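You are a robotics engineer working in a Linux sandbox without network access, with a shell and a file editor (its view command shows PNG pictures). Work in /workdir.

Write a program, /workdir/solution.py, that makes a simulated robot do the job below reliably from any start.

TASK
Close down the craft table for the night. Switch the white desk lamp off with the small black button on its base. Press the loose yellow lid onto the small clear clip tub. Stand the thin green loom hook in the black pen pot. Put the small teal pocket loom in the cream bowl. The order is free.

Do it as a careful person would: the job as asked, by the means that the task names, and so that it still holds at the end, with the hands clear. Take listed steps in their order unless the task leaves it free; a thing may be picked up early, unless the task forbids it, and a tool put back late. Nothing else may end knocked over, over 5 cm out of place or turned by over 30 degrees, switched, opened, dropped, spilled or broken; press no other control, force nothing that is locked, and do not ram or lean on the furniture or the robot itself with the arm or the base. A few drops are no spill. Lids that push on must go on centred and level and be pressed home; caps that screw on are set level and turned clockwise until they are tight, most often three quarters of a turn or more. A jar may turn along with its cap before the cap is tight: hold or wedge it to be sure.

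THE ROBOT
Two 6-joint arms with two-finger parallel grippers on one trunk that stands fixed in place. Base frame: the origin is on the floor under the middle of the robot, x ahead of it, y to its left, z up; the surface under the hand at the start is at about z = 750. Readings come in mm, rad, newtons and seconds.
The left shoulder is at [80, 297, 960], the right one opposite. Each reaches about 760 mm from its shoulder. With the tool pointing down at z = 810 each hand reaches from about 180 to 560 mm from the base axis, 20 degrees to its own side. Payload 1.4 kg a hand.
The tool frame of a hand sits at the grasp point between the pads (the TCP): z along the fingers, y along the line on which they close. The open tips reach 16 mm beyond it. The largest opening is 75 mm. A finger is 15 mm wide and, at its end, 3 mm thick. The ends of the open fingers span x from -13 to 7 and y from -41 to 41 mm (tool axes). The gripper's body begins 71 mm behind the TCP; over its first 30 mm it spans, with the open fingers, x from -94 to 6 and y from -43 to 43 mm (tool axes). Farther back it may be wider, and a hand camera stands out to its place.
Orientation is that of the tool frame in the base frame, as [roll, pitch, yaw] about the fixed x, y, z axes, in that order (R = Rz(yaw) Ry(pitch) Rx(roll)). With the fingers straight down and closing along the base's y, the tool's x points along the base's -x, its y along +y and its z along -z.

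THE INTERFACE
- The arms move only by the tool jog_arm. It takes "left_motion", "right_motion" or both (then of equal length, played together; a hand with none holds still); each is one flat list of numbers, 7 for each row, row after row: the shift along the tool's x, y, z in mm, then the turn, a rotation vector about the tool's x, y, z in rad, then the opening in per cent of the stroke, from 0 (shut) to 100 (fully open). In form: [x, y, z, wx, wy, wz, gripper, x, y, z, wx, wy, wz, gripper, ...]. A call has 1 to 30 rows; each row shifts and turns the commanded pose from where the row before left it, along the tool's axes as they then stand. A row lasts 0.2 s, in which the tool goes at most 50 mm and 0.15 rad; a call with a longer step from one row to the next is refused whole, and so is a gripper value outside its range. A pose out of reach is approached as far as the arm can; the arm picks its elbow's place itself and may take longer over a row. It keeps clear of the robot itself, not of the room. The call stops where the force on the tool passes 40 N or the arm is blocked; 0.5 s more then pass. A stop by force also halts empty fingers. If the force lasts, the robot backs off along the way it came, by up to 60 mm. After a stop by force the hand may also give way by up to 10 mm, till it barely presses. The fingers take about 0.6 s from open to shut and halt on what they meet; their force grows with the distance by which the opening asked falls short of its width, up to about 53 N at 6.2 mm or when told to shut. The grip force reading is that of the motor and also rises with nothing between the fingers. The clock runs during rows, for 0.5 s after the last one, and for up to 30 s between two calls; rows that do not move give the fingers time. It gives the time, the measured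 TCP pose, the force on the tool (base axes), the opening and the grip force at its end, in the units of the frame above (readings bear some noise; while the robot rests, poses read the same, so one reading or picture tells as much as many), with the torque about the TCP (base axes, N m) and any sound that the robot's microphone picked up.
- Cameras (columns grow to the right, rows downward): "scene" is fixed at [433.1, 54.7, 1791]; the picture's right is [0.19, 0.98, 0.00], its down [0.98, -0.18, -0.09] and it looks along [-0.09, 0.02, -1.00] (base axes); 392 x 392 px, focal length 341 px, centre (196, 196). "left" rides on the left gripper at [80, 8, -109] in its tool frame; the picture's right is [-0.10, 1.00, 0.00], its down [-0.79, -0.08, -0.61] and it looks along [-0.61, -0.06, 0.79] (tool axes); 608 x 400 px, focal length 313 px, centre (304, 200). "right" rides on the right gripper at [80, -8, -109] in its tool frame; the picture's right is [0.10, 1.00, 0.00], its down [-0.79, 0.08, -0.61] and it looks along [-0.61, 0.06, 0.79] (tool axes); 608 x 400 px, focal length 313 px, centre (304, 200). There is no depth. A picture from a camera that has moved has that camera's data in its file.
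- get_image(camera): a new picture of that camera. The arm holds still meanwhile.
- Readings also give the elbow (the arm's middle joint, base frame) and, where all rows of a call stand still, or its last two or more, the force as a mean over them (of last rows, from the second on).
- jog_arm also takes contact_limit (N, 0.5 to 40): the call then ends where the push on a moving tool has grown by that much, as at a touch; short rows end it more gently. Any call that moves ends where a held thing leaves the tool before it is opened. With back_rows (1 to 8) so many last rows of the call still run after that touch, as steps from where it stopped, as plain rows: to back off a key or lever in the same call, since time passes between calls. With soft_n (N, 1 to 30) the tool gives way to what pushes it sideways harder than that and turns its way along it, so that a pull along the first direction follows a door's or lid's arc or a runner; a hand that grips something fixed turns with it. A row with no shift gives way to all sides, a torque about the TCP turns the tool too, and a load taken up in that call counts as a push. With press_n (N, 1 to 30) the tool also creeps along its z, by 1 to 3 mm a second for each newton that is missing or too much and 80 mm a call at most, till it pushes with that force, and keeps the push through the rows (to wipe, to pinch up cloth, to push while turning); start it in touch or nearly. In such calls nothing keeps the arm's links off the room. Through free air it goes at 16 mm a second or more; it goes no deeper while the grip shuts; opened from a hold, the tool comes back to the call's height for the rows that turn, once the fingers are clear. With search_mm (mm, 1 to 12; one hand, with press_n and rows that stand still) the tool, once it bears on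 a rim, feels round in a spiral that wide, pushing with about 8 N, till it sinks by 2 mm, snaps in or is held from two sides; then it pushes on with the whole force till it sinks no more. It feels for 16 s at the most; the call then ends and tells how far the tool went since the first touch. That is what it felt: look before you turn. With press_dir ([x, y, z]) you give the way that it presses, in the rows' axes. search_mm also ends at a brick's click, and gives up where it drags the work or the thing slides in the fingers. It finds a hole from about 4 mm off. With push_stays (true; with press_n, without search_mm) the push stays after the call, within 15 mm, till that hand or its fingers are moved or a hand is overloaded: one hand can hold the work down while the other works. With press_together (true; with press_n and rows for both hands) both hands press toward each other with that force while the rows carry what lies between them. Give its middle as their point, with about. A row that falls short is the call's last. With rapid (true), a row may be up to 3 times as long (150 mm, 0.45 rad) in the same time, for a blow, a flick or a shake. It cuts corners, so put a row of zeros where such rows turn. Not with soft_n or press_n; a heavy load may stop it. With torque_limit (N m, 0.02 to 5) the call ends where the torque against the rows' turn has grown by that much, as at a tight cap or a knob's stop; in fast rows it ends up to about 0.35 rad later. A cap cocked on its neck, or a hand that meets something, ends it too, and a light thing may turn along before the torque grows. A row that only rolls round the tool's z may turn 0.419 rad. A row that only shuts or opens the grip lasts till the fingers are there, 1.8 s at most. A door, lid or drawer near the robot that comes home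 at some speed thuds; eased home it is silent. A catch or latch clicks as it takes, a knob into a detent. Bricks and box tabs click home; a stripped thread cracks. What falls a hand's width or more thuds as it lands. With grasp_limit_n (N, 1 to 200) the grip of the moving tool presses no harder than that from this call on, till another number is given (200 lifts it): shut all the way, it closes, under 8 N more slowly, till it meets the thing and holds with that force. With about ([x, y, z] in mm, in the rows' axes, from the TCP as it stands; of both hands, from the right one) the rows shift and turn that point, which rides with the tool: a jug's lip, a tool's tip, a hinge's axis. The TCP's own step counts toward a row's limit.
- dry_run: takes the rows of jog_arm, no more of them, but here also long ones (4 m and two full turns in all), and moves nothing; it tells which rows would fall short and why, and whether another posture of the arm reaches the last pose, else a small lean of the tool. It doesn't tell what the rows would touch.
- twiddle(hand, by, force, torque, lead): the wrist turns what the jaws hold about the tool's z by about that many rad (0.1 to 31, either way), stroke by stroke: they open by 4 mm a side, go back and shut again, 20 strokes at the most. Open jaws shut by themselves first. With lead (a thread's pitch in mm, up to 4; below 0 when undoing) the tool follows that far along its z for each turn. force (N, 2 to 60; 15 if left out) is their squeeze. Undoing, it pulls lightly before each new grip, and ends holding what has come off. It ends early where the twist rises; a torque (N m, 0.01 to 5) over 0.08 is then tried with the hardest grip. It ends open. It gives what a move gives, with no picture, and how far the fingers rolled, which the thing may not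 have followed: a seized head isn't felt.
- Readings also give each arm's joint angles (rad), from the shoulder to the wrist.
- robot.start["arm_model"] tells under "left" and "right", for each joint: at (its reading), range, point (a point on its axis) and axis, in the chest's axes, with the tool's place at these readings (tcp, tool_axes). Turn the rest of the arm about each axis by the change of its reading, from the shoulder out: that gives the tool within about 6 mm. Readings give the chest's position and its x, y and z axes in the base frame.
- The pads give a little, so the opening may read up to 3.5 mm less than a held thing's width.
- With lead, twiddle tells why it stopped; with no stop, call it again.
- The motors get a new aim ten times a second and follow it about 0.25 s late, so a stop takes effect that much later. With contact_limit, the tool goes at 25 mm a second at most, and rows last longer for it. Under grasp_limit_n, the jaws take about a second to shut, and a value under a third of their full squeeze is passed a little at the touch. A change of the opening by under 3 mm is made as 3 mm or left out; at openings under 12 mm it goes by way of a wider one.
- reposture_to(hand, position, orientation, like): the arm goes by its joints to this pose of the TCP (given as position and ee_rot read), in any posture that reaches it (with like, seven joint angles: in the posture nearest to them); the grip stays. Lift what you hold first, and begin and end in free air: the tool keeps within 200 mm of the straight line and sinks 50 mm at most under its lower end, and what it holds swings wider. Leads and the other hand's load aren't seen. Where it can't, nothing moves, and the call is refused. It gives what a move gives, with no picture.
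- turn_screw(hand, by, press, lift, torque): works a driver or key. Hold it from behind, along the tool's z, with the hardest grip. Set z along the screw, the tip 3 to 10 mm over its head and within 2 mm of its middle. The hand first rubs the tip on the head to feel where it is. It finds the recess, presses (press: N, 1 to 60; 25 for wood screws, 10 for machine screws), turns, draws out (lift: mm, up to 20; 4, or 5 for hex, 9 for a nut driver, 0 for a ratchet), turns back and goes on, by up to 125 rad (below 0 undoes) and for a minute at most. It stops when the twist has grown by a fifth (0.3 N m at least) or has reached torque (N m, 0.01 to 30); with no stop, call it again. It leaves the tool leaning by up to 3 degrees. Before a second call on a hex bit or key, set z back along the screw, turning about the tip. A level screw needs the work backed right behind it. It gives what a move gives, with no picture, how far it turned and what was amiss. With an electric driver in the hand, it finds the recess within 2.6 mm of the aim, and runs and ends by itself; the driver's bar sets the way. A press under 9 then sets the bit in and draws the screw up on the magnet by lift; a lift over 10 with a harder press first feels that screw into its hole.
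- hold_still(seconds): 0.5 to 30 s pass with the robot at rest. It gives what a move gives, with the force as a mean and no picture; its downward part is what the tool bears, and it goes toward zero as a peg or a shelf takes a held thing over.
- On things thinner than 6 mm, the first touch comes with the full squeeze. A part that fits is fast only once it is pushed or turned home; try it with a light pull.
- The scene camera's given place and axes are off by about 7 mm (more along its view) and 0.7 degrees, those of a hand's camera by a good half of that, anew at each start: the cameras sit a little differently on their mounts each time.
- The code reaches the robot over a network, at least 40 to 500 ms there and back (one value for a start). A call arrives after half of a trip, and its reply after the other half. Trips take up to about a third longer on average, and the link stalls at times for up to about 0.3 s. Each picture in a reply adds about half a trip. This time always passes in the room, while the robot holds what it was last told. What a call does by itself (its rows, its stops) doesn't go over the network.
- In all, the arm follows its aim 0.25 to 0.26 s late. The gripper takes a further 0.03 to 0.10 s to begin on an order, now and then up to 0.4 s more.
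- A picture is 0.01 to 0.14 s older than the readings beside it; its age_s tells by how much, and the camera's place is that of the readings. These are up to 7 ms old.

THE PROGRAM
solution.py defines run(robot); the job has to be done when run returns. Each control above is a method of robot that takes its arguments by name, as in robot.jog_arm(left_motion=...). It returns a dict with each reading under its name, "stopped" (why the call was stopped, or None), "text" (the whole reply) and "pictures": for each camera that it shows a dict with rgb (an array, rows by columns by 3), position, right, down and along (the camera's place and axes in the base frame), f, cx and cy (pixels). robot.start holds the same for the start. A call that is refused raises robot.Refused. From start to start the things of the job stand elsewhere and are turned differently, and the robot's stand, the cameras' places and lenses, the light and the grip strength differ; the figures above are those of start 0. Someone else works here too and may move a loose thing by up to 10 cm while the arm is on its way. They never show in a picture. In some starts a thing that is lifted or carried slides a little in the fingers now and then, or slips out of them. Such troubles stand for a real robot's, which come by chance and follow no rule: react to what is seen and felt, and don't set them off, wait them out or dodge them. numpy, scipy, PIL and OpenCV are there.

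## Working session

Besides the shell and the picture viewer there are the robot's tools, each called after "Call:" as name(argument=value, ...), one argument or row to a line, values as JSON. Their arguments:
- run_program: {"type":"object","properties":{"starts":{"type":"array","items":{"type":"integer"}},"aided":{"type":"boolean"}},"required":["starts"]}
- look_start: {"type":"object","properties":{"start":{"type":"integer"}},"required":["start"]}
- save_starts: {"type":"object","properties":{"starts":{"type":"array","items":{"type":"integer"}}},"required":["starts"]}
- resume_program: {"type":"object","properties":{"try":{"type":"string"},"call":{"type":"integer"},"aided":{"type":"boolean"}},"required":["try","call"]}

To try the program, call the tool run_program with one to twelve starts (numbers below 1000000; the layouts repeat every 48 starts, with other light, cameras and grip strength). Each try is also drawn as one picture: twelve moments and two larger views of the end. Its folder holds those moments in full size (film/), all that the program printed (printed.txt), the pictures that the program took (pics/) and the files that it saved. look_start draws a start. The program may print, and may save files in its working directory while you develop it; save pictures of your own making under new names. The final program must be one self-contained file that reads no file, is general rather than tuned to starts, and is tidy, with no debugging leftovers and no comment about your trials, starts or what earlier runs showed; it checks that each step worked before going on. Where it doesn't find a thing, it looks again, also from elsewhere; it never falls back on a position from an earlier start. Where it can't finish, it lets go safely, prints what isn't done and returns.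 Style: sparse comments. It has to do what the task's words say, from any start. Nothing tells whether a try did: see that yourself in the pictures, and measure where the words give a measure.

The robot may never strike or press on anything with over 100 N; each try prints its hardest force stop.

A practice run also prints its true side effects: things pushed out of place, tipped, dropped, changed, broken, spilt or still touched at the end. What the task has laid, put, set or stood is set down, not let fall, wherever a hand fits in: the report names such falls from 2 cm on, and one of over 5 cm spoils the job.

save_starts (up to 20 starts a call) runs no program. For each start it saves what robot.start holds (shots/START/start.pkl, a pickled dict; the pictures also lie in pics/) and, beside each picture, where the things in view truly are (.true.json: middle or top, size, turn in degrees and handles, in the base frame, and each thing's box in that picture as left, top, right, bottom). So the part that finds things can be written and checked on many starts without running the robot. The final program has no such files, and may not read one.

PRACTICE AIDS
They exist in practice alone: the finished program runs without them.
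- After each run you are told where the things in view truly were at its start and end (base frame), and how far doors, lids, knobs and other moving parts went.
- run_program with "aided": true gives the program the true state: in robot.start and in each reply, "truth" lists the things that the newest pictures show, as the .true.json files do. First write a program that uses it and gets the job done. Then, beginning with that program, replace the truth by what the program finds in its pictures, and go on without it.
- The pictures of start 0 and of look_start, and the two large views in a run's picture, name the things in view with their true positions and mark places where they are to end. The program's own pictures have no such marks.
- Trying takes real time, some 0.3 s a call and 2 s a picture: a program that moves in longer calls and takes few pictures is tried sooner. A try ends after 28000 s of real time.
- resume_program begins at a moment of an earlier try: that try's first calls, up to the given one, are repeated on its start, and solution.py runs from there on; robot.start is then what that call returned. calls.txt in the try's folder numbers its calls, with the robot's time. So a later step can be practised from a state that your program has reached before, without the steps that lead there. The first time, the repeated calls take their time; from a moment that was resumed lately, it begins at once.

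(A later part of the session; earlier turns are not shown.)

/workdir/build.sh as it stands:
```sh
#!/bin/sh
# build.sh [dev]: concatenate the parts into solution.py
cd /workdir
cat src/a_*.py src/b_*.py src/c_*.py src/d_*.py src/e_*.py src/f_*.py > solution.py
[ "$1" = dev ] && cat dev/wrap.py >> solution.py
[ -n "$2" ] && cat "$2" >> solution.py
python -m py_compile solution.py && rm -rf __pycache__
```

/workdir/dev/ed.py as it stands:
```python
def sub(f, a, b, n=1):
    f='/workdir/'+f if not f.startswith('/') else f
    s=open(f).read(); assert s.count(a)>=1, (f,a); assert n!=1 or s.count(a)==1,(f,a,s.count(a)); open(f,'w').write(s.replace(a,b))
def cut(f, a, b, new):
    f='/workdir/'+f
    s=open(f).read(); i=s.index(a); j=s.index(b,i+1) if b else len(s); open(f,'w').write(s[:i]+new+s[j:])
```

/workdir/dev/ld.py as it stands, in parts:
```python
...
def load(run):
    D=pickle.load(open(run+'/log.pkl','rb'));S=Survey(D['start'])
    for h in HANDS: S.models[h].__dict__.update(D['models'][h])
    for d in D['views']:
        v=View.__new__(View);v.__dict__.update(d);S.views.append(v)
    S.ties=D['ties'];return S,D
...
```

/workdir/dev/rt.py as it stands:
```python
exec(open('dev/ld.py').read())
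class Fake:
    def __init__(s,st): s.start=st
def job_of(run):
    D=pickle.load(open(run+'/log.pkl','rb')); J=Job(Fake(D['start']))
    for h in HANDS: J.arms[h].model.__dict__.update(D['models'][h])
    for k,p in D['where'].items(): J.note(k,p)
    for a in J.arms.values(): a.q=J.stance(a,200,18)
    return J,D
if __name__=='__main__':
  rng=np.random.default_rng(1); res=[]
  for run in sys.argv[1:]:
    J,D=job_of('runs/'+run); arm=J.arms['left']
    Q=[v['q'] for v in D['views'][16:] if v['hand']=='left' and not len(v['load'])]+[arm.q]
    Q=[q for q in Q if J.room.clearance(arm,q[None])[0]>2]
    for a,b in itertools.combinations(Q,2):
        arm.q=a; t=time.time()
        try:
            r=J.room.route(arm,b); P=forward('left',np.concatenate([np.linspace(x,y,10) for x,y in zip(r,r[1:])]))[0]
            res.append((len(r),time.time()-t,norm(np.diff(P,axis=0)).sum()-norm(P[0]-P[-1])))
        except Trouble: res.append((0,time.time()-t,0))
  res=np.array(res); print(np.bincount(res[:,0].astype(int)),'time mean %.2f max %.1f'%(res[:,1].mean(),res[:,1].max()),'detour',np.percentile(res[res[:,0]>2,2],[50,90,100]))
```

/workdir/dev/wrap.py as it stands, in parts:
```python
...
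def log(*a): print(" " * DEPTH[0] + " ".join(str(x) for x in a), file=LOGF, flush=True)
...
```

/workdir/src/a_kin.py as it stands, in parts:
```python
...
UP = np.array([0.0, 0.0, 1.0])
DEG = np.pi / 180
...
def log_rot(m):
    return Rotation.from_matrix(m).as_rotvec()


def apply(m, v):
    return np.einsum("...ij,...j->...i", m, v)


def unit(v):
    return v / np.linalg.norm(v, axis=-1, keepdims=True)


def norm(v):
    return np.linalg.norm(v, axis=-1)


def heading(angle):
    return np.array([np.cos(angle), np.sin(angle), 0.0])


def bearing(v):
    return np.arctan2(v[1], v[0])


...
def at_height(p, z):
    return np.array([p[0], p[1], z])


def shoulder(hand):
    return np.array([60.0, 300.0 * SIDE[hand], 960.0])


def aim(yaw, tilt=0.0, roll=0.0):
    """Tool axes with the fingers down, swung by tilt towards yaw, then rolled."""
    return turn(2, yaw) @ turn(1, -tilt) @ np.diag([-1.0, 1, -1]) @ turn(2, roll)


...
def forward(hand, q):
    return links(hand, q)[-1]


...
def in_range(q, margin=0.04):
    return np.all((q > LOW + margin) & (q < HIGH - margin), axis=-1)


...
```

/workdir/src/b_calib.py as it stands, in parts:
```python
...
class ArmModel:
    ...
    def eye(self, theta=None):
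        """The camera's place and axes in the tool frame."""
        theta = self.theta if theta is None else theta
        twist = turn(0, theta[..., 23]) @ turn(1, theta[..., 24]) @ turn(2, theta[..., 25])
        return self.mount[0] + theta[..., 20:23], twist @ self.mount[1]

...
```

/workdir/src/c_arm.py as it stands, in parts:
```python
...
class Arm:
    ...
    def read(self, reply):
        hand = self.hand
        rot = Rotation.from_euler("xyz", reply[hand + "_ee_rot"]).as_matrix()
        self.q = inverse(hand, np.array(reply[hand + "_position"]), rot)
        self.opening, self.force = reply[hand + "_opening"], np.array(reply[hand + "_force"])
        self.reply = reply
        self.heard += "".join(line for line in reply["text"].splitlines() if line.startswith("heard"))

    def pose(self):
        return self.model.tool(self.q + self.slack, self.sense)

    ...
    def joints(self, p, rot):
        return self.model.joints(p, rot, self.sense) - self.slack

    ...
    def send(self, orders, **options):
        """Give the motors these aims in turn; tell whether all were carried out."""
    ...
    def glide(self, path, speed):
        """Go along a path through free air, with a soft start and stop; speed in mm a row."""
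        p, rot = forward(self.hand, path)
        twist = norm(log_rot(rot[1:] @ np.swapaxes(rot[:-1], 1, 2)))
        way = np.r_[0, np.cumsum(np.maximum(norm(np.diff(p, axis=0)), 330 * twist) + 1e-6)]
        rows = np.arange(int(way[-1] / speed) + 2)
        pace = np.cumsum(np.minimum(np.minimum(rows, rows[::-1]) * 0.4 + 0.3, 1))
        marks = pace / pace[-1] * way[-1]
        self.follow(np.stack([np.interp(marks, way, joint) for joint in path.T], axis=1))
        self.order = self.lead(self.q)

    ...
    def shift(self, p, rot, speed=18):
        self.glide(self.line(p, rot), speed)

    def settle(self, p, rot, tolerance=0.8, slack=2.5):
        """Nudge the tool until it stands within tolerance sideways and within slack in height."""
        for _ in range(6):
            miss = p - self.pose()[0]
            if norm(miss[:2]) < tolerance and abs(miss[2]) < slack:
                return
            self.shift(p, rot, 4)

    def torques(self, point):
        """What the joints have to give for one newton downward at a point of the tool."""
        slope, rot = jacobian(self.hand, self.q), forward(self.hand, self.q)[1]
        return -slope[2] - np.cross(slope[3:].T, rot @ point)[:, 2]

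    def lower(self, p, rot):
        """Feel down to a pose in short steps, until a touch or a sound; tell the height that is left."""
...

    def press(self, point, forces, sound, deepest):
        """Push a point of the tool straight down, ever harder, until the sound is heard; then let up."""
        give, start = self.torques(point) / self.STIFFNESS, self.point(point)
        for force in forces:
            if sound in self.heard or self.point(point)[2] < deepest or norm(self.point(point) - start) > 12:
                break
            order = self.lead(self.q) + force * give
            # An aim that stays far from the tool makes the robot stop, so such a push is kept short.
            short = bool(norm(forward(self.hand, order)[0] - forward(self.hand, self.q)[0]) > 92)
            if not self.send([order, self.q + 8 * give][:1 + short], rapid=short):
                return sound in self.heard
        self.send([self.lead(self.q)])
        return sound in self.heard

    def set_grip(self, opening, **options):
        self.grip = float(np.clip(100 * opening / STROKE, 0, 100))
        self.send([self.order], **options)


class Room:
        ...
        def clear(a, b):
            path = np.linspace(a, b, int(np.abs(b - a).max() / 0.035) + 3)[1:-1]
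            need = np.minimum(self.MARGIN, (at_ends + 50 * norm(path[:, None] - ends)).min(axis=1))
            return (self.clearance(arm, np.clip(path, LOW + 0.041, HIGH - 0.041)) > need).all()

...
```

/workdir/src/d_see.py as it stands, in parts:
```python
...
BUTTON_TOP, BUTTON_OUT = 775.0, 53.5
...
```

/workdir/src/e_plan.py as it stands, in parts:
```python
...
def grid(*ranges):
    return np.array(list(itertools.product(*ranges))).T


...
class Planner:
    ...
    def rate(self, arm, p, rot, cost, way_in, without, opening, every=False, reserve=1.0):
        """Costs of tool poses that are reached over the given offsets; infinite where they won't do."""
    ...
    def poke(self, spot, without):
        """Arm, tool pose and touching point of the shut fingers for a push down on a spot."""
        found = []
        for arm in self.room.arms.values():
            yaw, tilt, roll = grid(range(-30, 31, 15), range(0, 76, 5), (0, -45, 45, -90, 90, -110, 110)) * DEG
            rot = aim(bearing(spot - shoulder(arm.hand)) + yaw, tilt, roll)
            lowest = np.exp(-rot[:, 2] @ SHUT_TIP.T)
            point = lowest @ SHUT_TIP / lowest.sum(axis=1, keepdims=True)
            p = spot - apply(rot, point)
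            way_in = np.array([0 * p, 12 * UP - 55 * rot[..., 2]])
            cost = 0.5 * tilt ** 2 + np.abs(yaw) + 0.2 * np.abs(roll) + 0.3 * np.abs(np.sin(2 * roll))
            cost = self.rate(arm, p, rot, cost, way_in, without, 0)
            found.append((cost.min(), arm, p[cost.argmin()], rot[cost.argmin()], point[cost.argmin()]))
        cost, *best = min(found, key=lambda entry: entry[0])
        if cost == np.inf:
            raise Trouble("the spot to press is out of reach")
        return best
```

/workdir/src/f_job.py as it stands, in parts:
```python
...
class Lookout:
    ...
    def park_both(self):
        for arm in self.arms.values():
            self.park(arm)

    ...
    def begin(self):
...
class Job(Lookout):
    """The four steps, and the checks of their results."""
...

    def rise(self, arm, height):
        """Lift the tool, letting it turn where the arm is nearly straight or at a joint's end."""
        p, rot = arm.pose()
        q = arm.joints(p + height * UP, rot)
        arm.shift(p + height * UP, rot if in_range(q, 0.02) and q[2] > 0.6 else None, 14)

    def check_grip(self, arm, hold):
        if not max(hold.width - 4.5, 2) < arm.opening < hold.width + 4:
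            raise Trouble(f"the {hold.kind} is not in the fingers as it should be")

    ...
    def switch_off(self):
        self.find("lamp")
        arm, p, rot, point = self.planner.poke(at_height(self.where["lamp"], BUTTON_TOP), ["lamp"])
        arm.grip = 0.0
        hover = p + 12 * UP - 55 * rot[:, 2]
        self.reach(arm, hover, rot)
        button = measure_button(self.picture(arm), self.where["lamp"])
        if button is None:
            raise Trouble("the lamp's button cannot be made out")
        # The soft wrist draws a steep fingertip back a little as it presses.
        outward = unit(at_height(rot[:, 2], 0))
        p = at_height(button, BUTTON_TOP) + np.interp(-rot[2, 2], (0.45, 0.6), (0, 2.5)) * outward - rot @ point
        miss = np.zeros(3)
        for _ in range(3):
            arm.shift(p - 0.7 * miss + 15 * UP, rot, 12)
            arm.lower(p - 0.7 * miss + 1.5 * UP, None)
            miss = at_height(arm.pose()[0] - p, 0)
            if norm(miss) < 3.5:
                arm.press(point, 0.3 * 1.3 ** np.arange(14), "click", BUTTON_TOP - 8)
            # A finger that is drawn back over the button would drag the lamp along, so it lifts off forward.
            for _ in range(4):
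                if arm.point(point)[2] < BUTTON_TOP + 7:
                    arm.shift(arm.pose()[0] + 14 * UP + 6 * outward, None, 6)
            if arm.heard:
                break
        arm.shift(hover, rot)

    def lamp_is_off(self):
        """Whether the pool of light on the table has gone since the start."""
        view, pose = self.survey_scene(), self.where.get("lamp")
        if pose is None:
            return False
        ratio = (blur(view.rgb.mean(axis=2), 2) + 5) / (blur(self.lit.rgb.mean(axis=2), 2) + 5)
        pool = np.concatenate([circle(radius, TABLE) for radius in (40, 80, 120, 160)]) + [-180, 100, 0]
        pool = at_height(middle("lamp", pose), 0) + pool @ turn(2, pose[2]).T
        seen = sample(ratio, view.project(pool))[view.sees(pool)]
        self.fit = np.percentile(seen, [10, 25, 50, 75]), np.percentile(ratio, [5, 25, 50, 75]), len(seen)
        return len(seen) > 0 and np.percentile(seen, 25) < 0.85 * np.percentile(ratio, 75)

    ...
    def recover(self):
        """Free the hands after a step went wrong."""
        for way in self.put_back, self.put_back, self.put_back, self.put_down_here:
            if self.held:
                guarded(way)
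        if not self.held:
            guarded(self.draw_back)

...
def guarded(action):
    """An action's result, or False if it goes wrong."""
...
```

View /workdir/runs/031_start115/film.png

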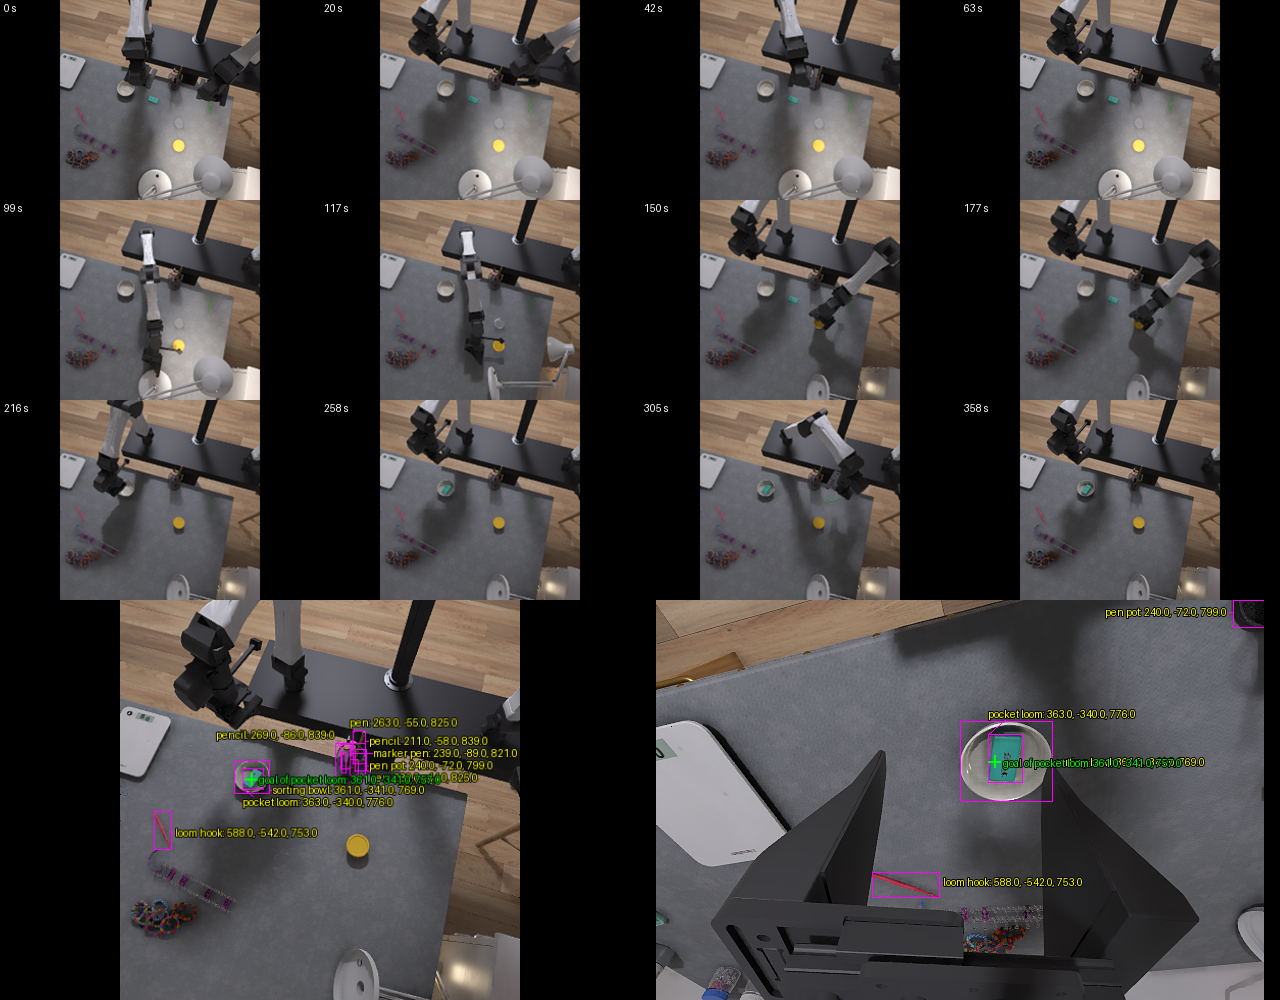

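```bash
cd /workdir && sed -n 52,59p runs/031_start115/calls.txt | cut -c1-700; cat > /tmp/t.py <<'EOF'
exec(open('dev/ld.py').read())
np.set_printoptions(precision=0)
D=pickle.load(open('runs/031_start115/log.pkl','rb'))
M=D['moves']; k=[i for i,m in enumerate(M) if abs(m[-1]-809.9)<0.1][0]
for m in M[k-10:k+2]:
    p,R=forward(m[0],m[2]); pc,Rc=forward(m[0],m[4]) 
    print('q',1e3*m[2],'order',1e3*(m[3]-m[2]),'cmd',1e3*(m[4]-m[2]),'n',m[6],'cmd-p',pc-p,'rot',1e3*log_rot(Rc@R.T))
EOF
python /tmp/t.py; sed -n 93,144p src/a_kin.py; ls runs/031_start115/film
```

```text
52 111.7 s jog_arm
53 112.5 s jog_arm
54 113.3 s jog_arm
55 114.3 s jog_arm
56 115.7 s jog_arm
57 117.3 s jog_arm
58 122.2 s jog_arm
59 122.3 s get_image
q [ 385. 1586.  574. -213. 1824. 1634.] order [-3. 17. -3. -7. -3.  3.] cmd [-2. 11.  1. -7. -2.  4.] n 2 cmd-p [-1. -1. -7.] rot [ 3.  6. -2.]
q [ 385. 1590.  569. -210. 1824. 1640.] order [ -2.  17.  -1. -12.  -3.  -2.] cmd [ -1.  10.   4. -12.  -2.  -0.] n 2 cmd-p [-1. -1. -6.] rot [-0.  2.  1.]
q [ 387. 1601.  554. -200. 1825. 1640.] order [ -3.   9.  10. -10.  -4.   1.] cmd [ -3.   2.  21. -15.  -3.  -1.] n 1 cmd-p [-2. -2. -8.] rot [-3.  8.  0.]
q [ 386. 1619.  525. -194. 1825. 1638.] order [-1.  2. 25. -5. -3.  2.] cmd [ -1.  -4.  36. -10.  -2.  -1.] n 1 cmd-p [ -4.  -2. -11.] rot [-8. 20.  1.]
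q [ 387. 1637.  490. -183. 1825. 1639.] order [-1.  3. 30. -6. -3. -1.] cmd [ -1.  -4.  42. -12.  -2.  -3.] n 1 cmd-p [ -5.  -3. -14.] rot [-12.  25.   1.]
q [ 387. 1647.  472. -177. 1825. 1639.] order [-1. 13. 16.  2. -3. -0.] cmd [-1.  5. 29. -4. -2. -2.] n 1 cmd-p [ -5.  -3. -16.] rot [-13.  28.   2.]
q [ 387. 1658.  455. -173. 1825. 1638.] order [-1. 14. 15. 10. -3. -1.] cmd [-1.  6. 30.  3. -2. -3.] n 1 cmd-p [ -6.  -3. -19.] rot [-17.  36.   2.]
q [ 386. 1677.  419. -161. 1824. 1638.] order [-0.  8. 35.  7. -1. -3.] cmd [-1. -1. 51. -0. -0. -5.] n 1 cmd-p [ -8.  -4. -23.] rot [-23.  46.   1.]
q [ 387. 1688.  403. -159. 1821. 1639.] order [-2. 19. 18. 25. -1. -4.] cmd [-2.  9. 37. 16.  0. -6.] n 1 cmd-p [ -8.  -5. -28.] rot [-30.  57.  -0.]
q [ 384. 1704.  371. -152. 1820. 1639.] order [  2.   0.  24. -15.  -2.   1.] cmd [  2. -11.  45. -25.  -1.  -1.] n 1 cmd-p [-3.  1. -8.] rot [-4.  8.  4.]
q [ 382. 1684.  303.  -77. 1819. 1642.] order [ -4.  -8.  52. -87.   2.   2.] cmd [  -4.  -21.   77. -100.    3.    0.] n 4 cmd-p [ 2. -3.  2.] rot [ 16. -41.  -7.]
q [ 411. 1270. 1203. -577. 1832. 1649.] order [ -5. -48.   4.  77.  13.  -3.] cmd [-4. -8. 12. 18. 17. -8.] n 5 cmd-p [-0. -6. -4.] rot [-20.  16. -17.]
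def links(hand, q):
    """Origins and axes of upper arm, forearm, wrist and tool."""
    s = SIDE[hand]
    base = turn(2, -s * q[..., 0])
    p1, r1 = shoulder(hand) + 20 * base[..., 0], base @ turn(1, q[..., 1])
    p2, r2 = p1 + 264 * r1[..., 2], r1 @ turn(1, q[..., 2] - np.pi / 2)
    p3, r3 = p2 + r2 @ [245.0, 0, 60], r2 @ turn(1, q[..., 3])
    r4 = r3 @ turn(2, s * (q[..., 4] - np.pi / 2)) @ turn(0, -s * q[..., 5]) @ FLANGE
    return (p1, r1), (p2, r2), (p3, r3), (p3 + 74 * r3[..., 0] + r4 @ WRIST_TO_TCP, r4)


def forward(hand, q):
    return links(hand, q)[-1]


def inverse(hand, p, rot):
    """Elbow-up joint angles for a tool pose; NaN where it is too far."""
    s = SIDE[hand]
    w = p - rot @ WRIST_TO_TCP - shoulder(hand)
    swing = np.arctan2(w[..., 1], w[..., 0])
    m = turn(2, -swing) @ rot @ FLANGE.T
    pitch = np.arctan2(-m[..., 2, 0], m[..., 0, 0])
    x = np.hypot(w[..., 0], w[..., 1]) - 20 - 74 * np.cos(pitch)
    z = w[..., 2] + 74 * np.sin(pitch)
    upper, fore = 264.0, np.hypot(245, 60)
    cosine = (x * x + z * z - upper ** 2 - fore ** 2) / (2 * upper * fore)
    bend = np.arccos(np.where(np.abs(cosine) <= 1, cosine, np.nan))
    q2 = np.arctan2(x, z) - np.arctan2(fore * np.sin(bend), upper + fore * np.cos(bend))
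    q3 = bend + np.arctan2(60, 245)
    q5 = s * np.arcsin(np.clip(m[..., 1, 0], -1, 1)) + np.pi / 2
    q6 = s * np.arctan2(m[..., 1, 2], m[..., 1, 1])
    return np.stack([-s * swing, q2, q3, pitch - q2 - q3 + np.pi / 2, q5, q6], axis=-1)


def burden(q):
    """Rough measures of the weight that shoulder, elbow and wrist bear."""
    fore = q[..., 1] + q[..., 2] - np.pi / 2
    wrist = np.cos(fore + q[..., 3]) * (0.55 + 0.45 * np.sin(q[..., 4]))
    elbow = 0.3 * wrist + np.cos(fore - 0.24)
    return np.stack([0.4 * elbow + 0.7 * np.sin(q[..., 1]), elbow, wrist], axis=-1)


def in_range(q, margin=0.04):
    return np.all((q > LOW + margin) & (q < HIGH - margin), axis=-1)


def jacobian(hand, q):
    """Shift and turn of the tool for each joint, 6 x 6."""
    p, rot = forward(hand, q)
    moved, turned = forward(hand, q + 1e-5 * np.eye(6))
    return np.hstack([moved - p, log_rot(turned @ rot.T)]).T / 1e-5

00_0s.png
01_20s.png
02_42s.png
03_63s.png
04_99s.png
05_117s.png
06_150s.png
07_177s.png
08_216s.png
09_258s.png
10_305s.png
11_358s.png
```

```bash
cd /workdir && cat > /tmp/e.py <<'EOF'
exec(open('dev/ed.py').read())
cut('src/c_arm.py','''    def press(self''','''    def set_grip''','''    def press(self, point, forces, sound, deepest):
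        """Push a point of the tool straight down, ever harder, until the sound is heard; then let up."""
        give, start, rest = self.torques(point) / self.STIFFNESS, self.point(point), self.order
        for force in forces:
            if sound in self.heard or self.point(point)[2] < deepest or norm(self.point(point) - start) > 12:
                break
            # An aim that stays far from the tool makes the robot stop, so such a push is kept short.
            short = bool(norm(forward(self.hand, rest + force * give)[0] - forward(self.hand, self.q)[0]) > 92)
            if not self.send([rest + force * give, rest + 8 * give][:1 + short], rapid=short):
                return sound in self.heard
        self.send([rest])
        return sound in self.heard

''')
sub('src/c_arm.py','''        twist = norm(log_rot(rot[1:] @ np.swapaxes(rot[:-1], 1, 2)))
        way = np.r_[0, np.cumsum(np.maximum(norm(np.diff(p, axis=0)), 330 * twist) + 1e-6)]
''','''        twist, bend = norm(log_rot(rot[1:] @ np.swapaxes(rot[:-1], 1, 2))), np.abs(np.diff(path[:, 2]))
        way = np.r_[0, np.cumsum(np.max([norm(np.diff(p, axis=0)), 330 * twist, 170 * bend], axis=0) + 1e-6)]
''')
sub('src/c_arm.py','''    def settle(self''','''    def swing_up(self, height, speed):
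        """Lift the tool from the shoulder alone, which also takes it a little outward."""
        angle = height / norm((self.pose()[0] - shoulder(self.hand))[:2])
        self.glide(np.linspace(self.q, self.q - angle * np.eye(6)[1], 5), speed)

    def settle(self''')
cut('src/f_job.py','''    def rise(self''','''    def check_grip''','''    def rise(self, arm, height):
        """Lift the tool, letting it turn where the arm is nearly straight or at a joint's end."""
        p, rot = arm.pose()
        if arm.q[2] < 0.7:
            arm.swing_up(height, 10)
        else:
            arm.shift(p + height * UP, rot if in_range(arm.joints(p + height * UP, rot), 0.02) else None, 14)

''')
sub('src/f_job.py','''        outward = unit(at_height(rot[:, 2], 0))
        p = at_height(button, BUTTON_TOP) + np.interp(-rot[2, 2], (0.45, 0.6), (0, 2.5)) * outward - rot @ point
''','''        ahead = np.interp(-rot[2, 2], (0.45, 0.6), (0, 2.5)) * unit(at_height(rot[:, 2], 0))
        p = p + at_height(button - self.where["lamp"], 0) + ahead
''')
sub('src/f_job.py','''            # A finger that is drawn back over the button would drag the lamp along, so it lifts off forward.
            for _ in range(4):
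                if arm.point(point)[2] < BUTTON_TOP + 7:
                    arm.shift(arm.pose()[0] + 14 * UP + 6 * outward, None, 6)
            if arm.heard:
                break
        arm.shift(hover, rot)
''','''            # A finger that is drawn back over the button would drag the lamp along, so it first lifts well clear.
            for _ in range(3):
                if arm.point(point)[2] < BUTTON_TOP + 16:
                    arm.swing_up(28, 6)
            arm.shift(hover + 15 * UP, rot, 12)
            if arm.heard:
                break
''')
sub('src/e_plan.py','''            yaw, tilt, roll = grid(range(-30, 31, 15), range(0, 76, 5), (0, -45, 45, -90, 90, -110, 110)) * DEG
            rot = aim(bearing(spot - shoulder(arm.hand)) + yaw, tilt, roll)
''','''            *angles, short = grid(range(-30, 31, 15), range(0, 76, 5), (0, -45, 45, -90, 90, -110, 110), (0, 2, 4))
            (yaw, tilt, roll), outward = DEG * np.array(angles), bearing(spot - shoulder(arm.hand))
            rot = aim(outward + yaw, tilt, roll)
''')
sub('src/e_plan.py','''            p = spot - apply(rot, point)
''','''            p = spot - short[:, None] * heading(outward) - apply(rot, point)
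''')
sub('src/e_plan.py','''            cost = self.rate(arm, p, rot, cost, way_in, without, 0)''','''            cost = self.rate(arm, p, rot, cost + 0.04 * short + 0.005 * short ** 2, way_in, without, 0)''')
EOF
python /tmp/e.py && ./build.sh dev && cat > /tmp/t.py <<'EOF'
exec(open('dev/rt.py').read().split("if __name__")[0])
for run in ['030_start67','031_start67','031_start115','015_start19','008_start19','030_start75','030_start50','030_start51','029_start0','029_start22','026_start7']:
  try:
    J,D=job_of('runs/'+run)
    spot=at_height(J.where['lamp'],BUTTON_TOP)
    arm,p,rot,point=J.planner.poke(spot,['lamp'])
    q=arm.joints(p,rot)
    print(run,arm.hand,'tilt %.0f'%np.degrees(np.arccos(-rot[2,2])),'q2 %.2f'%q[2],'short %.1f'%norm(p+rot@point-spot))
  except Exception as e: print(run,e)
EOF
OPENBLAS_NUM_THREADS=1 python /tmp/t.py; cat dev/x_pre.py; ls dev
```

```text
030_start67 right tilt 70 q2 0.50 short 2.0
031_start67 right tilt 70 q2 0.54 short 2.0
031_start115 right tilt 70 q2 0.55 short 2.0
015_start19 right tilt 70 q2 0.55 short 2.0
008_start19 'where'
030_start75 left tilt 65 q2 0.90 short 0.0
030_start50 left tilt 55 q2 0.86 short 0.0
030_start51 left tilt 60 q2 0.93 short 0.0
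029_start0 left tilt 50 q2 1.00 short 0.0
029_start22 left tilt 50 q2 0.86 short 0.0
026_start7 right tilt 55 q2 0.90 short 0.0

from PIL import Image
import pickle
def restore(robot, run, kinds=None):
    D = pickle.load(open("/workdir/runs/%s/log.pkl" % run, "rb"))
    st = dict(robot.start); st["pictures"] = D["start"]["pictures"]
    class R0: start = D["start"]
    job = Job(R0); job.robot = robot
    for h, a in job.arms.items():
        a.robot = robot; a.model.__dict__.update(D["models"][h]); a.read(robot.start); a.order = a.q
    for k, p in D["where"].items(): job.note(k, p)
    return job, D
def shot(robot, hand, name):
    r = robot.get_image(camera=hand); Image.fromarray(r["pictures"][hand]["rgb"]).save(name + ".png"); return r
ba.py
base.py
cen.py
clk.py
cmpcol.py
ed.py
ends.py
fit.py
fr.py
g1.py
g2.py
g3.py
g4.py
hs.py
kin.py
l1.py
l2.py
l3.py
ld.py
lidp.py
lidq.py
m.png
m1.png
mont.py
p1.py
p2.py
p3.py
pl.py
q1.py
q2.py
q3.py
rt.py
sh.py
sh2.py
sh3.py
sh4.py
show.py
sum.sh
sv.py
t1.py
t2.py
t3.py
tab.py
tb.py
tex.py
tips.py
v1.py
v2.py
v3.py
v4.py
v5.py
v6.py
v7.py
wrap.py
x1.py
x1b.py
x2b.py
x3.py
x3b.py
x4.py
x_body.py
x_c.py
x_lamp.py
x_pre.py
x_s.py
```

```bash
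cd /workdir && cat > dev/x_b.py <<'EOF'
def _run(robot):
    job = Job(robot); job.begin(); out = []
    for i in range(5):
        ok = guarded(job.switch_off) is not False
        if not ok: job.recover()
        out.append((ok, sum(a.heard.count("click") for a in job.arms.values()), job.where["lamp"][:2].round(1).tolist()))
        for a in job.arms.values(): a.heard = ""
    job.park_both(); print(out)
EOF
./build.sh dev dev/x_b.py; cat dev/clk.py
```

```text
import sys,glob,re
for pre in sys.argv[1:]:
  for d in sorted(glob.glob('runs/'+pre+'*')):
    try: L=open(d+'/log.txt').read().split('\n')
    except: continue
    for i,l in enumerate(L):
        if l.strip().startswith('poke('):
            pk=L[i+1]; tgt=None; out=[]
            for m in L[i+2:i+60]:
                if m.strip().startswith('lower('): tgt=[float(x) for x in re.findall(r'\[([^\]]*)\]',m)[0].split()]; tgt[2]-=1.5; out.append('L')
                if m.strip().startswith('press('): out.append('P')
                if m.startswith('lamp_is_off'): break
                if tgt and 'mv#' in m:
                    p=[float(x) for x in re.findall(r'\[([^\]]*)\]',m)[0].split()]
                    if p[2]-tgt[2]<3: out.append('%.0f,%.0f,%.1f%s'%(p[0]-tgt[0],p[1]-tgt[1],p[2]-tgt[2],'*' if 'click' in m else ''))
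            print(d[5:],re.findall(r'z=\[([^\]]*)\]',pk)[0],re.findall(r'\[([^\[\]]*)\]',pk)[-1],' '.join(out))
```

Call:
run_program(
  starts=[115,163,211,48],
  aided=true,
)

```text
start 115: the program ran to its end; ended at 271 s after 179 calls; force stops 0; side effects: none; picture: runs/032_start115/film.png
truly, at the start (base frame, mm): desk lamp switch middle [770.0, -17.0, 772.0], slid to -0.0 (shut 0.0, open 2.0); clip tub middle [471.0, 21.0, 765.0], turned -135.0 degrees; spare loom hook middle [315.0, 170.0, 753.0], turned -1.0 degrees; pocket loom middle [375.0, -166.0, 761.0], turned 83.0 degrees; sorting bowl top [362.0, -341.0, 757.0], turned 94.0 degrees; pencil middle [269.0, -86.0, 839.0], turned 156.0 degrees; marker pen middle [239.0, -89.0, 821.0], turned -160.0 degrees; pen middle [263.0, -55.0, 825.0], turned -147.0 degrees; pen middle [239.0, -44.0, 825.0], turned -85.0 degrees; pencil middle [211.0, -58.0, 839.0], turned -26.0 degrees; sorting bowl middle [362.0, -341.0, 769.0], turned 94.0 degrees; pen pot middle [240.0, -72.0, 799.0], turned 93.0 degrees; lid middle [590.0, 50.0, 755.0], turned -90.0 degrees
truly, at the end (base frame, mm): desk lamp switch middle [770.0, -17.0, 772.0], slid to -0.0 (shut 0.0, open 2.0); clip tub middle [471.0, 21.0, 765.0], turned -135.0 degrees; spare loom hook middle [315.0, 170.0, 753.0], turned -1.0 degrees; pen pot top [240.0, -72.0, 754.0], turned 93.0 degrees; pocket loom middle [375.0, -166.0, 761.0], turned 83.0 degrees; sorting bowl top [362.0, -341.0, 757.0], turned 94.0 degrees; sorting bowl middle [362.0, -341.0, 769.0], turned 94.0 degrees; pencil middle [269.0, -86.0, 839.0], turned 156.0 degrees; pen middle [216.0, -87.0, 825.0], turned 29.0 degrees; marker pen middle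 [239.0, -89.0, 821.0], turned -160.0 degrees; pencil middle [211.0, -58.0, 839.0], turned -26.0 degrees; pen middle [263.0, -55.0, 825.0], turned -147.0 degrees; pen pot middle [240.0, -72.0, 799.0], turned 93.0 degrees; pen middle [239.0, -44.0, 825.0], turned -85.0 degrees; band drawer middle [392.0, -120.0, 651.0], slid to 0.0 (shut 0.0, open 280.0); loom hook middle [588.0, -542.0, 753.0], turned 48.0 degrees
truly, parts that move: desk lamp switch slides from 0 (shut) to 2 (open) mm: -0 at the start, -0 to 1.2 on the way, -0 at the end; band drawer slides from 0 (shut) to 280 (open) mm: 0 at the start, 0 to 0 on the way, 0 at the end
[(True, 1, [772.1, -13.5]), (True, 1, [771.0, -11.6]), (True, 1, [772.0, -11.7]), (True, 1, [771.3, -12.0]), (True, 1, [770.9, -11.8])]

start 163: the program ran to its end; ended at 308 s after 215 calls; force stops 0; side effects: none; picture: runs/032_start163/film.png
truly, at the start (base frame, mm): desk lamp switch middle [770.0, -17.0, 772.0], slid to -0.0 (shut 0.0, open 2.0); clip tub middle [471.0, 21.0, 765.0], turned -135.0 degrees; spare loom hook middle [315.0, 170.0, 753.0], turned -1.0 degrees; pocket loom middle [375.0, -166.0, 761.0], turned 83.0 degrees; sorting bowl top [362.0, -341.0, 757.0], turned 94.0 degrees; pencil middle [269.0, -86.0, 839.0], turned 156.0 degrees; pen middle [263.0, -55.0, 825.0], turned -147.0 degrees; marker pen middle [239.0, -89.0, 821.0], turned -160.0 degrees; pencil middle [211.0, -58.0, 839.0], turned -26.0 degrees; pen middle [239.0, -44.0, 825.0], turned -85.0 degrees; pen pot middle [240.0, -72.0, 799.0], turned 93.0 degrees; sorting bowl middle [362.0, -341.0, 769.0], turned 94.0 degrees; lid middle [590.0, 50.0, 755.0], turned -90.0 degrees
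truly, at the end (base frame, mm): desk lamp switch middle [770.0, -17.0, 772.0], slid to -0.0 (shut 0.0, open 2.0); clip tub middle [471.0, 21.0, 765.0], turned -135.0 degrees; spare loom hook middle [315.0, 170.0, 753.0], turned -1.0 degrees; pen pot top [240.0, -72.0, 754.0], turned 93.0 degrees; pocket loom middle [375.0, -166.0, 761.0], turned 83.0 degrees; sorting bowl top [362.0, -341.0, 757.0], turned 94.0 degrees; sorting bowl middle [362.0, -341.0, 769.0], turned 94.0 degrees; pencil middle [269.0, -86.0, 839.0], turned 156.0 degrees; pen middle [216.0, -87.0, 825.0], turned 29.0 degrees; marker pen middle [239.0, -89.0, 821.0], turned -160.0 degrees; pencil middle [211.0, -58.0, 839.0], turned -26.0 degrees; pen middle [263.0, -55.0, 825.0], turned -147.0 degrees; pen pot middle [240.0, -72.0, 799.0], turned 93.0 degrees; pen middle [239.0, -44.0, 825.0], turned -85.0 degrees; band drawer middle [392.0, -120.0, 651.0], slid to 0.0 (shut 0.0, open 280.0); loom hook middle [588.0, -542.0, 753.0], turned 48.0 degrees
truly, parts that move: desk lamp switch slides from 0 (shut) to 2 (open) mm: -0 at the start, -0 to 1.2 on the way, -0 at the end; band drawer slides from 0 (shut) to 280 (open) mm: 0 at the start, 0 to 0 on the way, 0 at the end
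[(True, 1, [771.5, -13.0]), (True, 1, [770.0, -11.4]), (True, 1, [770.8, -11.5]), (True, 0, [770.3, -11.2]), (True, 1, [770.3, -11.2])]

start 211: the program ran to its end; ended at 271 s after 180 calls; force stops 0; side effects: none; picture: runs/032_start211/film.png
truly, at the start (base frame, mm): desk lamp switch middle [770.0, -17.0, 772.0], slid to -0.0 (shut 0.0, open 2.0); clip tub middle [471.0, 21.0, 765.0], turned -135.0 degrees; spare loom hook middle [315.0, 170.0, 753.0], turned -1.0 degrees; pen pot top [240.0, -72.0, 754.0], turned 93.0 degrees; pocket loom middle [375.0, -166.0, 761.0], turned 83.0 degrees; sorting bowl top [362.0, -341.0, 757.0], turned 94.0 degrees; pen middle [239.0, -44.0, 825.0], turned -85.0 degrees; pencil middle [211.0, -58.0, 839.0], turned -26.0 degrees; pen middle [263.0, -55.0, 825.0], turned -147.0 degrees; pencil middle [269.0, -86.0, 839.0], turned 156.0 degrees; pen middle [216.0, -87.0, 825.0], turned 29.0 degrees; marker pen middle [239.0, -89.0, 821.0], turned -160.0 degrees; pen pot middle [240.0, -72.0, 799.0], turned 93.0 degrees; sorting bowl middle [362.0, -341.0, 769.0], turned 94.0 degrees; lid middle [590.0, 50.0, 755.0], turned -90.0 degrees
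truly, at the end (base frame, mm): desk lamp switch middle [770.0, -17.0, 772.0], slid to -0.0 (shut 0.0, open 2.0); clip tub middle [471.0, 21.0, 765.0], turned -135.0 degrees; spare loom hook middle [315.0, 170.0, 753.0], turned -1.0 degrees; pen pot top [240.0, -72.0, 754.0], turned 93.0 degrees; pocket loom middle [375.0, -166.0, 761.0], turned 83.0 degrees; sorting bowl top [362.0, -341.0, 757.0], turned 94.0 degrees; sorting bowl middle [362.0, -341.0, 769.0], turned 94.0 degrees; pencil middle [269.0, -86.0, 839.0], turned 156.0 degrees; pen middle [216.0, -87.0, 825.0], turned 29.0 degrees; marker pen middle [239.0, -89.0, 821.0], turned -160.0 degrees; pencil middle [211.0, -58.0, 839.0], turned -26.0 degrees; pen middle [263.0, -55.0, 825.0], turned -147.0 degrees; pen pot middle [240.0, -72.0, 799.0], turned 93.0 degrees; pen middle [239.0, -44.0, 825.0], turned -85.0 degrees; band drawer middle [392.0, -120.0, 651.0], slid to 0.0 (shut 0.0, open 280.0); loom hook middle [588.0, -542.0, 753.0], turned 48.0 degrees
truly, parts that move: desk lamp switch slides from 0 (shut) to 2 (open) mm: -0 at the start, -0 to 1 on the way, -0 at the end; band drawer slides from 0 (shut) to 280 (open) mm: 0 at the start, 0 to 0 on the way, 0 at the end
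[(True, 1, [772.8, -12.1]), (True, 1, [771.1, -10.9]), (True, 1, [771.6, -10.8]), (True, 1, [770.8, -10.6]), (True, 1, [771.1, -10.6])]

start 48: the program ran to its end; ended at 321 s after 160 calls; force stops 0; side effects: none; picture: runs/032_start48/film.png
truly, at the start (base frame, mm): desk lamp switch middle [720.0, 183.0, 772.0], slid to -0.0 (shut 0.0, open 2.0); clip tub middle [405.0, 211.0, 765.0], turned 87.0 degrees; spare loom hook middle [296.0, 222.0, 753.0], turned 163.0 degrees; pen pot top [231.0, 38.0, 754.0], turned -31.0 degrees; pocket loom middle [393.0, 111.0, 761.0], turned -169.0 degrees; sorting bowl top [374.0, -54.0, 757.0], turned 108.0 degrees; pencil middle [203.0, 22.0, 839.0], turned 31.0 degrees; pencil middle [259.0, 54.0, 839.0], turned -150.0 degrees; pen middle [232.0, 9.0, 825.0], turned 89.0 degrees; pen middle [255.0, 23.0, 825.0], turned 151.0 degrees; pen middle [232.0, 66.0, 825.0], turned -95.0 degrees; marker pen middle [218.0, 48.0, 821.0], turned 75.0 degrees; pen pot middle [231.0, 38.0, 799.0], turned -31.0 degrees; sorting bowl middle [374.0, -54.0, 769.0], turned 108.0 degrees; lid middle [540.0, 250.0, 755.0], turned -90.0 degrees
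truly, at the end (base frame, mm): desk lamp switch middle [720.0, 183.0, 772.0], slid to -0.0 (shut 0.0, open 2.0); clip tub middle [405.0, 211.0, 765.0], turned 87.0 degrees; spare loom hook middle [296.0, 222.0, 753.0], turned 163.0 degrees; pen pot top [231.0, 38.0, 754.0], turned -31.0 degrees; pocket loom middle [393.0, 111.0, 761.0], turned -169.0 degrees; sorting bowl top [374.0, -54.0, 757.0], turned 108.0 degrees; kitchen scale middle [300.0, -550.0, 759.0], turned -90.0 degrees; kitchen scale tare button middle [214.0, -605.0, 769.0], slid to -0.0 (shut 0.0, open 2.0); pen middle [232.0, 66.0, 825.0], turned -95.0 degrees; marker pen middle [218.0, 48.0, 821.0], turned 75.0 degrees; pencil middle [203.0, 22.0, 839.0], turned 31.0 degrees; pen middle [255.0, 23.0, 825.0], turned 151.0 degrees; loom hook middle [538.0, -342.0, 753.0], turned 48.0 degrees; pen pot middle [231.0, 38.0, 799.0], turned -31.0 degrees; lid middle [540.0, 250.0, 755.0], turned -90.0 degrees; pen middle [232.0, 9.0, 825.0], turned 89.0 degrees
truly, parts that move: desk lamp switch slides from 0 (shut) to 2 (open) mm: -0 at the start, -0 to 1.3 on the way, -0 at the end; kitchen scale tare button slides from 0 (shut) to 2 (open) mm: -0 at the start, -0 to -0 on the way, -0 at the end
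[(True, 1, [718.4, 193.6]), (True, 1, [720.0, 194.5]), (True, 1, [719.8, 193.2]), (True, 1, [719.7, 194.0]), (True, 1, [720.3, 193.2])]
```

```bash
cd /workdir && sed -i 's/L\[i+2:i+60\]/L[i+2:i+120]/; s/if m.startswith(.lamp_is_off.): break/if m.startswith(("lamp_is_off","switch_off")): break/' dev/clk.py && python dev/clk.py 032 | sed -E 's/ 0\.93  0\.11 -0\.34//; s/ 0\.   -2\.98 15\.7 //' | cut -c1-330
```

```text
032_start115   L -2,0,1.4 P -3,0,-1.5 -3,-0,-1.3 -3,0,-2.4 -3,-0,-2.9 -3,0,-3.1 -4,0,-3.4 -3,-0,-4.1 -4,-1,-4.5* -3,-0,-1.6
032_start115  0.93  0.12 -0.34  L -2,1,2.9 -1,-1,1.5 P -1,-2,1.2 -2,-3,-1.8 -2,-3,-2.4 -2,-3,-2.5 -2,-3,-2.6 -2,-2,-3.1 -2,-2,-3.7* -1,-2,-1.2
032_start115  0.93  0.12 -0.34  L -2,-1,1.0 P -2,-2,-1.6 -3,-1,-2.1 -3,-1,-4.4 -4,-2,-6.1 -4,-1,-7.9 -4,-1,-5.5 L -3,-0,0.7 P -3,0,-0.7 -3,-0,-0.9 -3,-1,-2.2 -3,-1,-2.6 -4,-0,-2.8 -4,-1,-3.5 -4,-1,-3.5 -4,-0,-4.2* -3,-1,-2.8
032_start115  0.93  0.12 -0.34  L -1,-1,2.3 -2,-0,0.8 P -3,-0,-0.8 -3,-1,-2.1 -3,-1,-2.2 -3,-0,-2.9 -3,-0,-2.4 -3,-0,-2.9 -3,-1,-3.3 -3,-1,-4.2* -2,-0,-1.1
032_start115  0.93  0.12 -0.34  L -3,-1,-2.1 P -3,0,-2.2 -3,-1,-2.1 -3,-1,-2.9 -3,-1,-2.5 -3,-0,-2.9 -4,-1,-2.9 -3,-0,-2.7* -3,1,-1.8
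032_start163   L -1,-1,2.0 P -1,-0,0.2 -1,-2,-1.5 -1,-1,-1.5 -2,-2,-1.9 -2,-2,-3.1* -1,-2,-2.4
032_start163  0.93  0.12 -0.34  L -1,1,2.2 P -2,0,-0.5 -3,1,-2.0 -3,1,-1.8 -3,1,-2.4 -2,0,-2.7 -2,-0,-2.8 -3,0,-3.2 -3,1,-4.2* -2,0,-1.3
032_start163  0.93  0.12 -0.34  L -1,-1,-1.3 P -2,-1,-2.2 -2,-1,-2.7 -2,-2,-2.5 -2,-1,-2.6 -2,-2,-3.3 -2,-2,-3.9 -2,-2,-3.9 -2,-1,-5.0* -0,-1,-1.5
032_start163  0.93  0.12 -0.34  L -2,0,-1.1 P -3,-1,-3.4 -3,-1,-5.0 -3,-1,-5.9 -4,-2,-6.5 -4,-2,-9.4 -4,-2,-7.0 L -1,-0,1.0 P -2,-1,0.0 -2,-2,-0.9 -4,-2,-4.5 -4,-2,-5.9 -5,-1,-9.3 -3,-2,-6.6 L -1,-1,1.7 P -2,-1,0.1 -2,-1,-2.7 -3,-2,-4.7 -3,-1,-5.9 -4,-2,-8.4 -3,-2,-6.5
032_start163  0.93  0.12 -0.34  L -1,-1,2.7 -1,-1,2.6 -2,-0,-0.1 P -2,-1,-3.1 -2,-2,-4.1 -3,-2,-4.0 -3,-2,-5.8 -4,-2,-8.7 -3,-1,-5.8 L -3,0,2.5 -2,-1,2.2 -1,-1,1.0 P -2,-1,0.3 -2,-1,0.2 -2,-1,-2.0 -3,-2,-3.2 -2,-2,-2.6 -2,-2,-3.9 -3,-2,-4.7* -3,-2,-2.0
032_start211   L -1,-2,2.4 -3,0,1.1 P -3,0,-1.2 -4,1,-2.6 -6,1,-6.3 -6,0,-8.4 -4,2,-2.8 L -1,-1,2.6 -1,-1,2.2 -2,-0,2.2 -1,-1,1.3 P -1,-2,0.2 -2,-2,-2.7 -2,-2,-2.2 -2,-2,-2.8 -2,-2,-2.4 -2,-1,-3.2 -3,-2,-4.2* -2,-1,-2.3
032_start211  0.93  0.12 -0.34  L -1,1,0.4 P -2,1,-1.3 -2,-0,-0.7 -2,0,-1.0 -2,1,-1.2 -2,1,-1.1 -2,1,-1.9 -2,0,-2.1 -2,1,-2.3* -1,1,-1.1
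032_start211  0.93  0.12 -0.34  L -2,-1,2.5 -1,-0,0.2 P -2,-1,-1.5 -2,-1,-1.9 -2,-1,-2.2 -2,-1,-2.0 -2,-1,-2.3 -3,-1,-2.1 -3,-1,-3.4* -1,-2,-2.1
032_start211  0.93  0.12 -0.34  L -1,-0,2.5 -1,-0,1.6 P -2,-0,1.3 -2,-0,1.0 -1,-0,-0.4 -2,-1,-1.5 -2,-1,-1.6 -2,-1,-1.6 -2,-0,-1.6* -1,-2,-0.4
032_start211  0.93  0.12 -0.34  L -1,-1,2.8 -0,-0,2.7 -0,0,1.3 P -1,-0,0.7 -2,-1,-2.2 -2,-1,-2.2 -2,-1,-2.5 -2,-1,-2.6 -3,-1,-3.6 -2,-1,-3.4 -2,-1,-4.0* -1,0,-0.5
032_start48  0.76 -0.12 -0.64  7.5  0.  15.7 L -4,1,0.2 L -2,-0,1.2 P -2,-1,-0.8 -2,-1,-1.6 -2,-1,-2.0 -3,-1,-1.8 -2,-1,-2.0 -3,-1,-3.1* -2,-1,-1.3
032_start48  0.76 -0.12 -0.64  7.5  0.  15.7 L -1,1,2.9 -1,-0,-1.6 P -1,-0,-1.5 -1,-0,-1.5 -2,-1,-1.9 -1,-1,-1.4 -1,0,-1.8 -2,-1,-2.3 -2,0,-3.2* -1,-0,-2.0
032_start48  0.76 -0.12 -0.64  7.5  0.  15.7 L 1,0,2.8 -1,-0,0.5 P -2,0,-2.2 -2,-0,-1.9 -3,-0,-2.3 -3,-0,-2.1 -2,-0,-1.9 -3,0,-2.7 -4,1,-3.7* -1,-2,-1.1
032_start48  0.76 -0.12 -0.64  7.5  0.  15.7 L -3,0,-1.8 P -2,1,-2.2 -2,0,-2.0 -2,0,-1.8 -3,1,-2.3 -2,1,-1.7 -4,-0,-3.2 -3,-0,-3.9* -1,-0,-0.9
032_start48  0.76 -0.12 -0.64  7.5  0.  15.7 L -0,1,2.1 P -0,1,1.6 -0,1,1.3 -0,1,1.1 -2,2,-2.0 -1,2,-2.3 -1,2,-2.2 -1,1,-2.5 -2,2,-3.6* 0,2,-1.1
```

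```bash
cd /workdir && cat > /tmp/e.py <<'EOF'
exec(open('dev/ed.py').read())
cut('src/f_job.py','''        # The soft wrist draws a steep''','''    def lamp_is_off''','''        # The soft wrist draws a steep fingertip back a little as it presses.
        outward = unit(at_height(rot[:, 2], 0))
        p = p + at_height(button - self.where["lamp"], 0) + np.interp(-rot[2, 2], (0.35, 0.6), (0.5, 2.5)) * outward
        goal = p
        for _ in range(3):
            arm.shift(goal + 15 * UP + 3.5 * outward, rot, 12)
            arm.lower(goal + 1.5 * UP, None)
            if norm((arm.pose()[0] - p)[:2]) < 4:
                arm.press(point, 0.3 * 1.3 ** np.arange(14), "click", BUTTON_TOP - 7)
            goal = goal - 0.6 * at_height(arm.pose()[0] - p, 0)
            # A finger that is drawn back over the button would drag the lamp along, so it first lifts well clear.
            for _ in range(3):
                if arm.point(point)[2] < BUTTON_TOP + 16:
                    arm.swing_up(28, 6)
            arm.shift(hover + 15 * UP, rot, 12)
            if arm.heard:
                break

''')
sub('src/e_plan.py','cost + 0.04 * short + 0.005 * short ** 2','cost + 0.08 * short')
EOF
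python /tmp/e.py && ./build.sh dev dev/x_b.py
```

```text
(no output)
```

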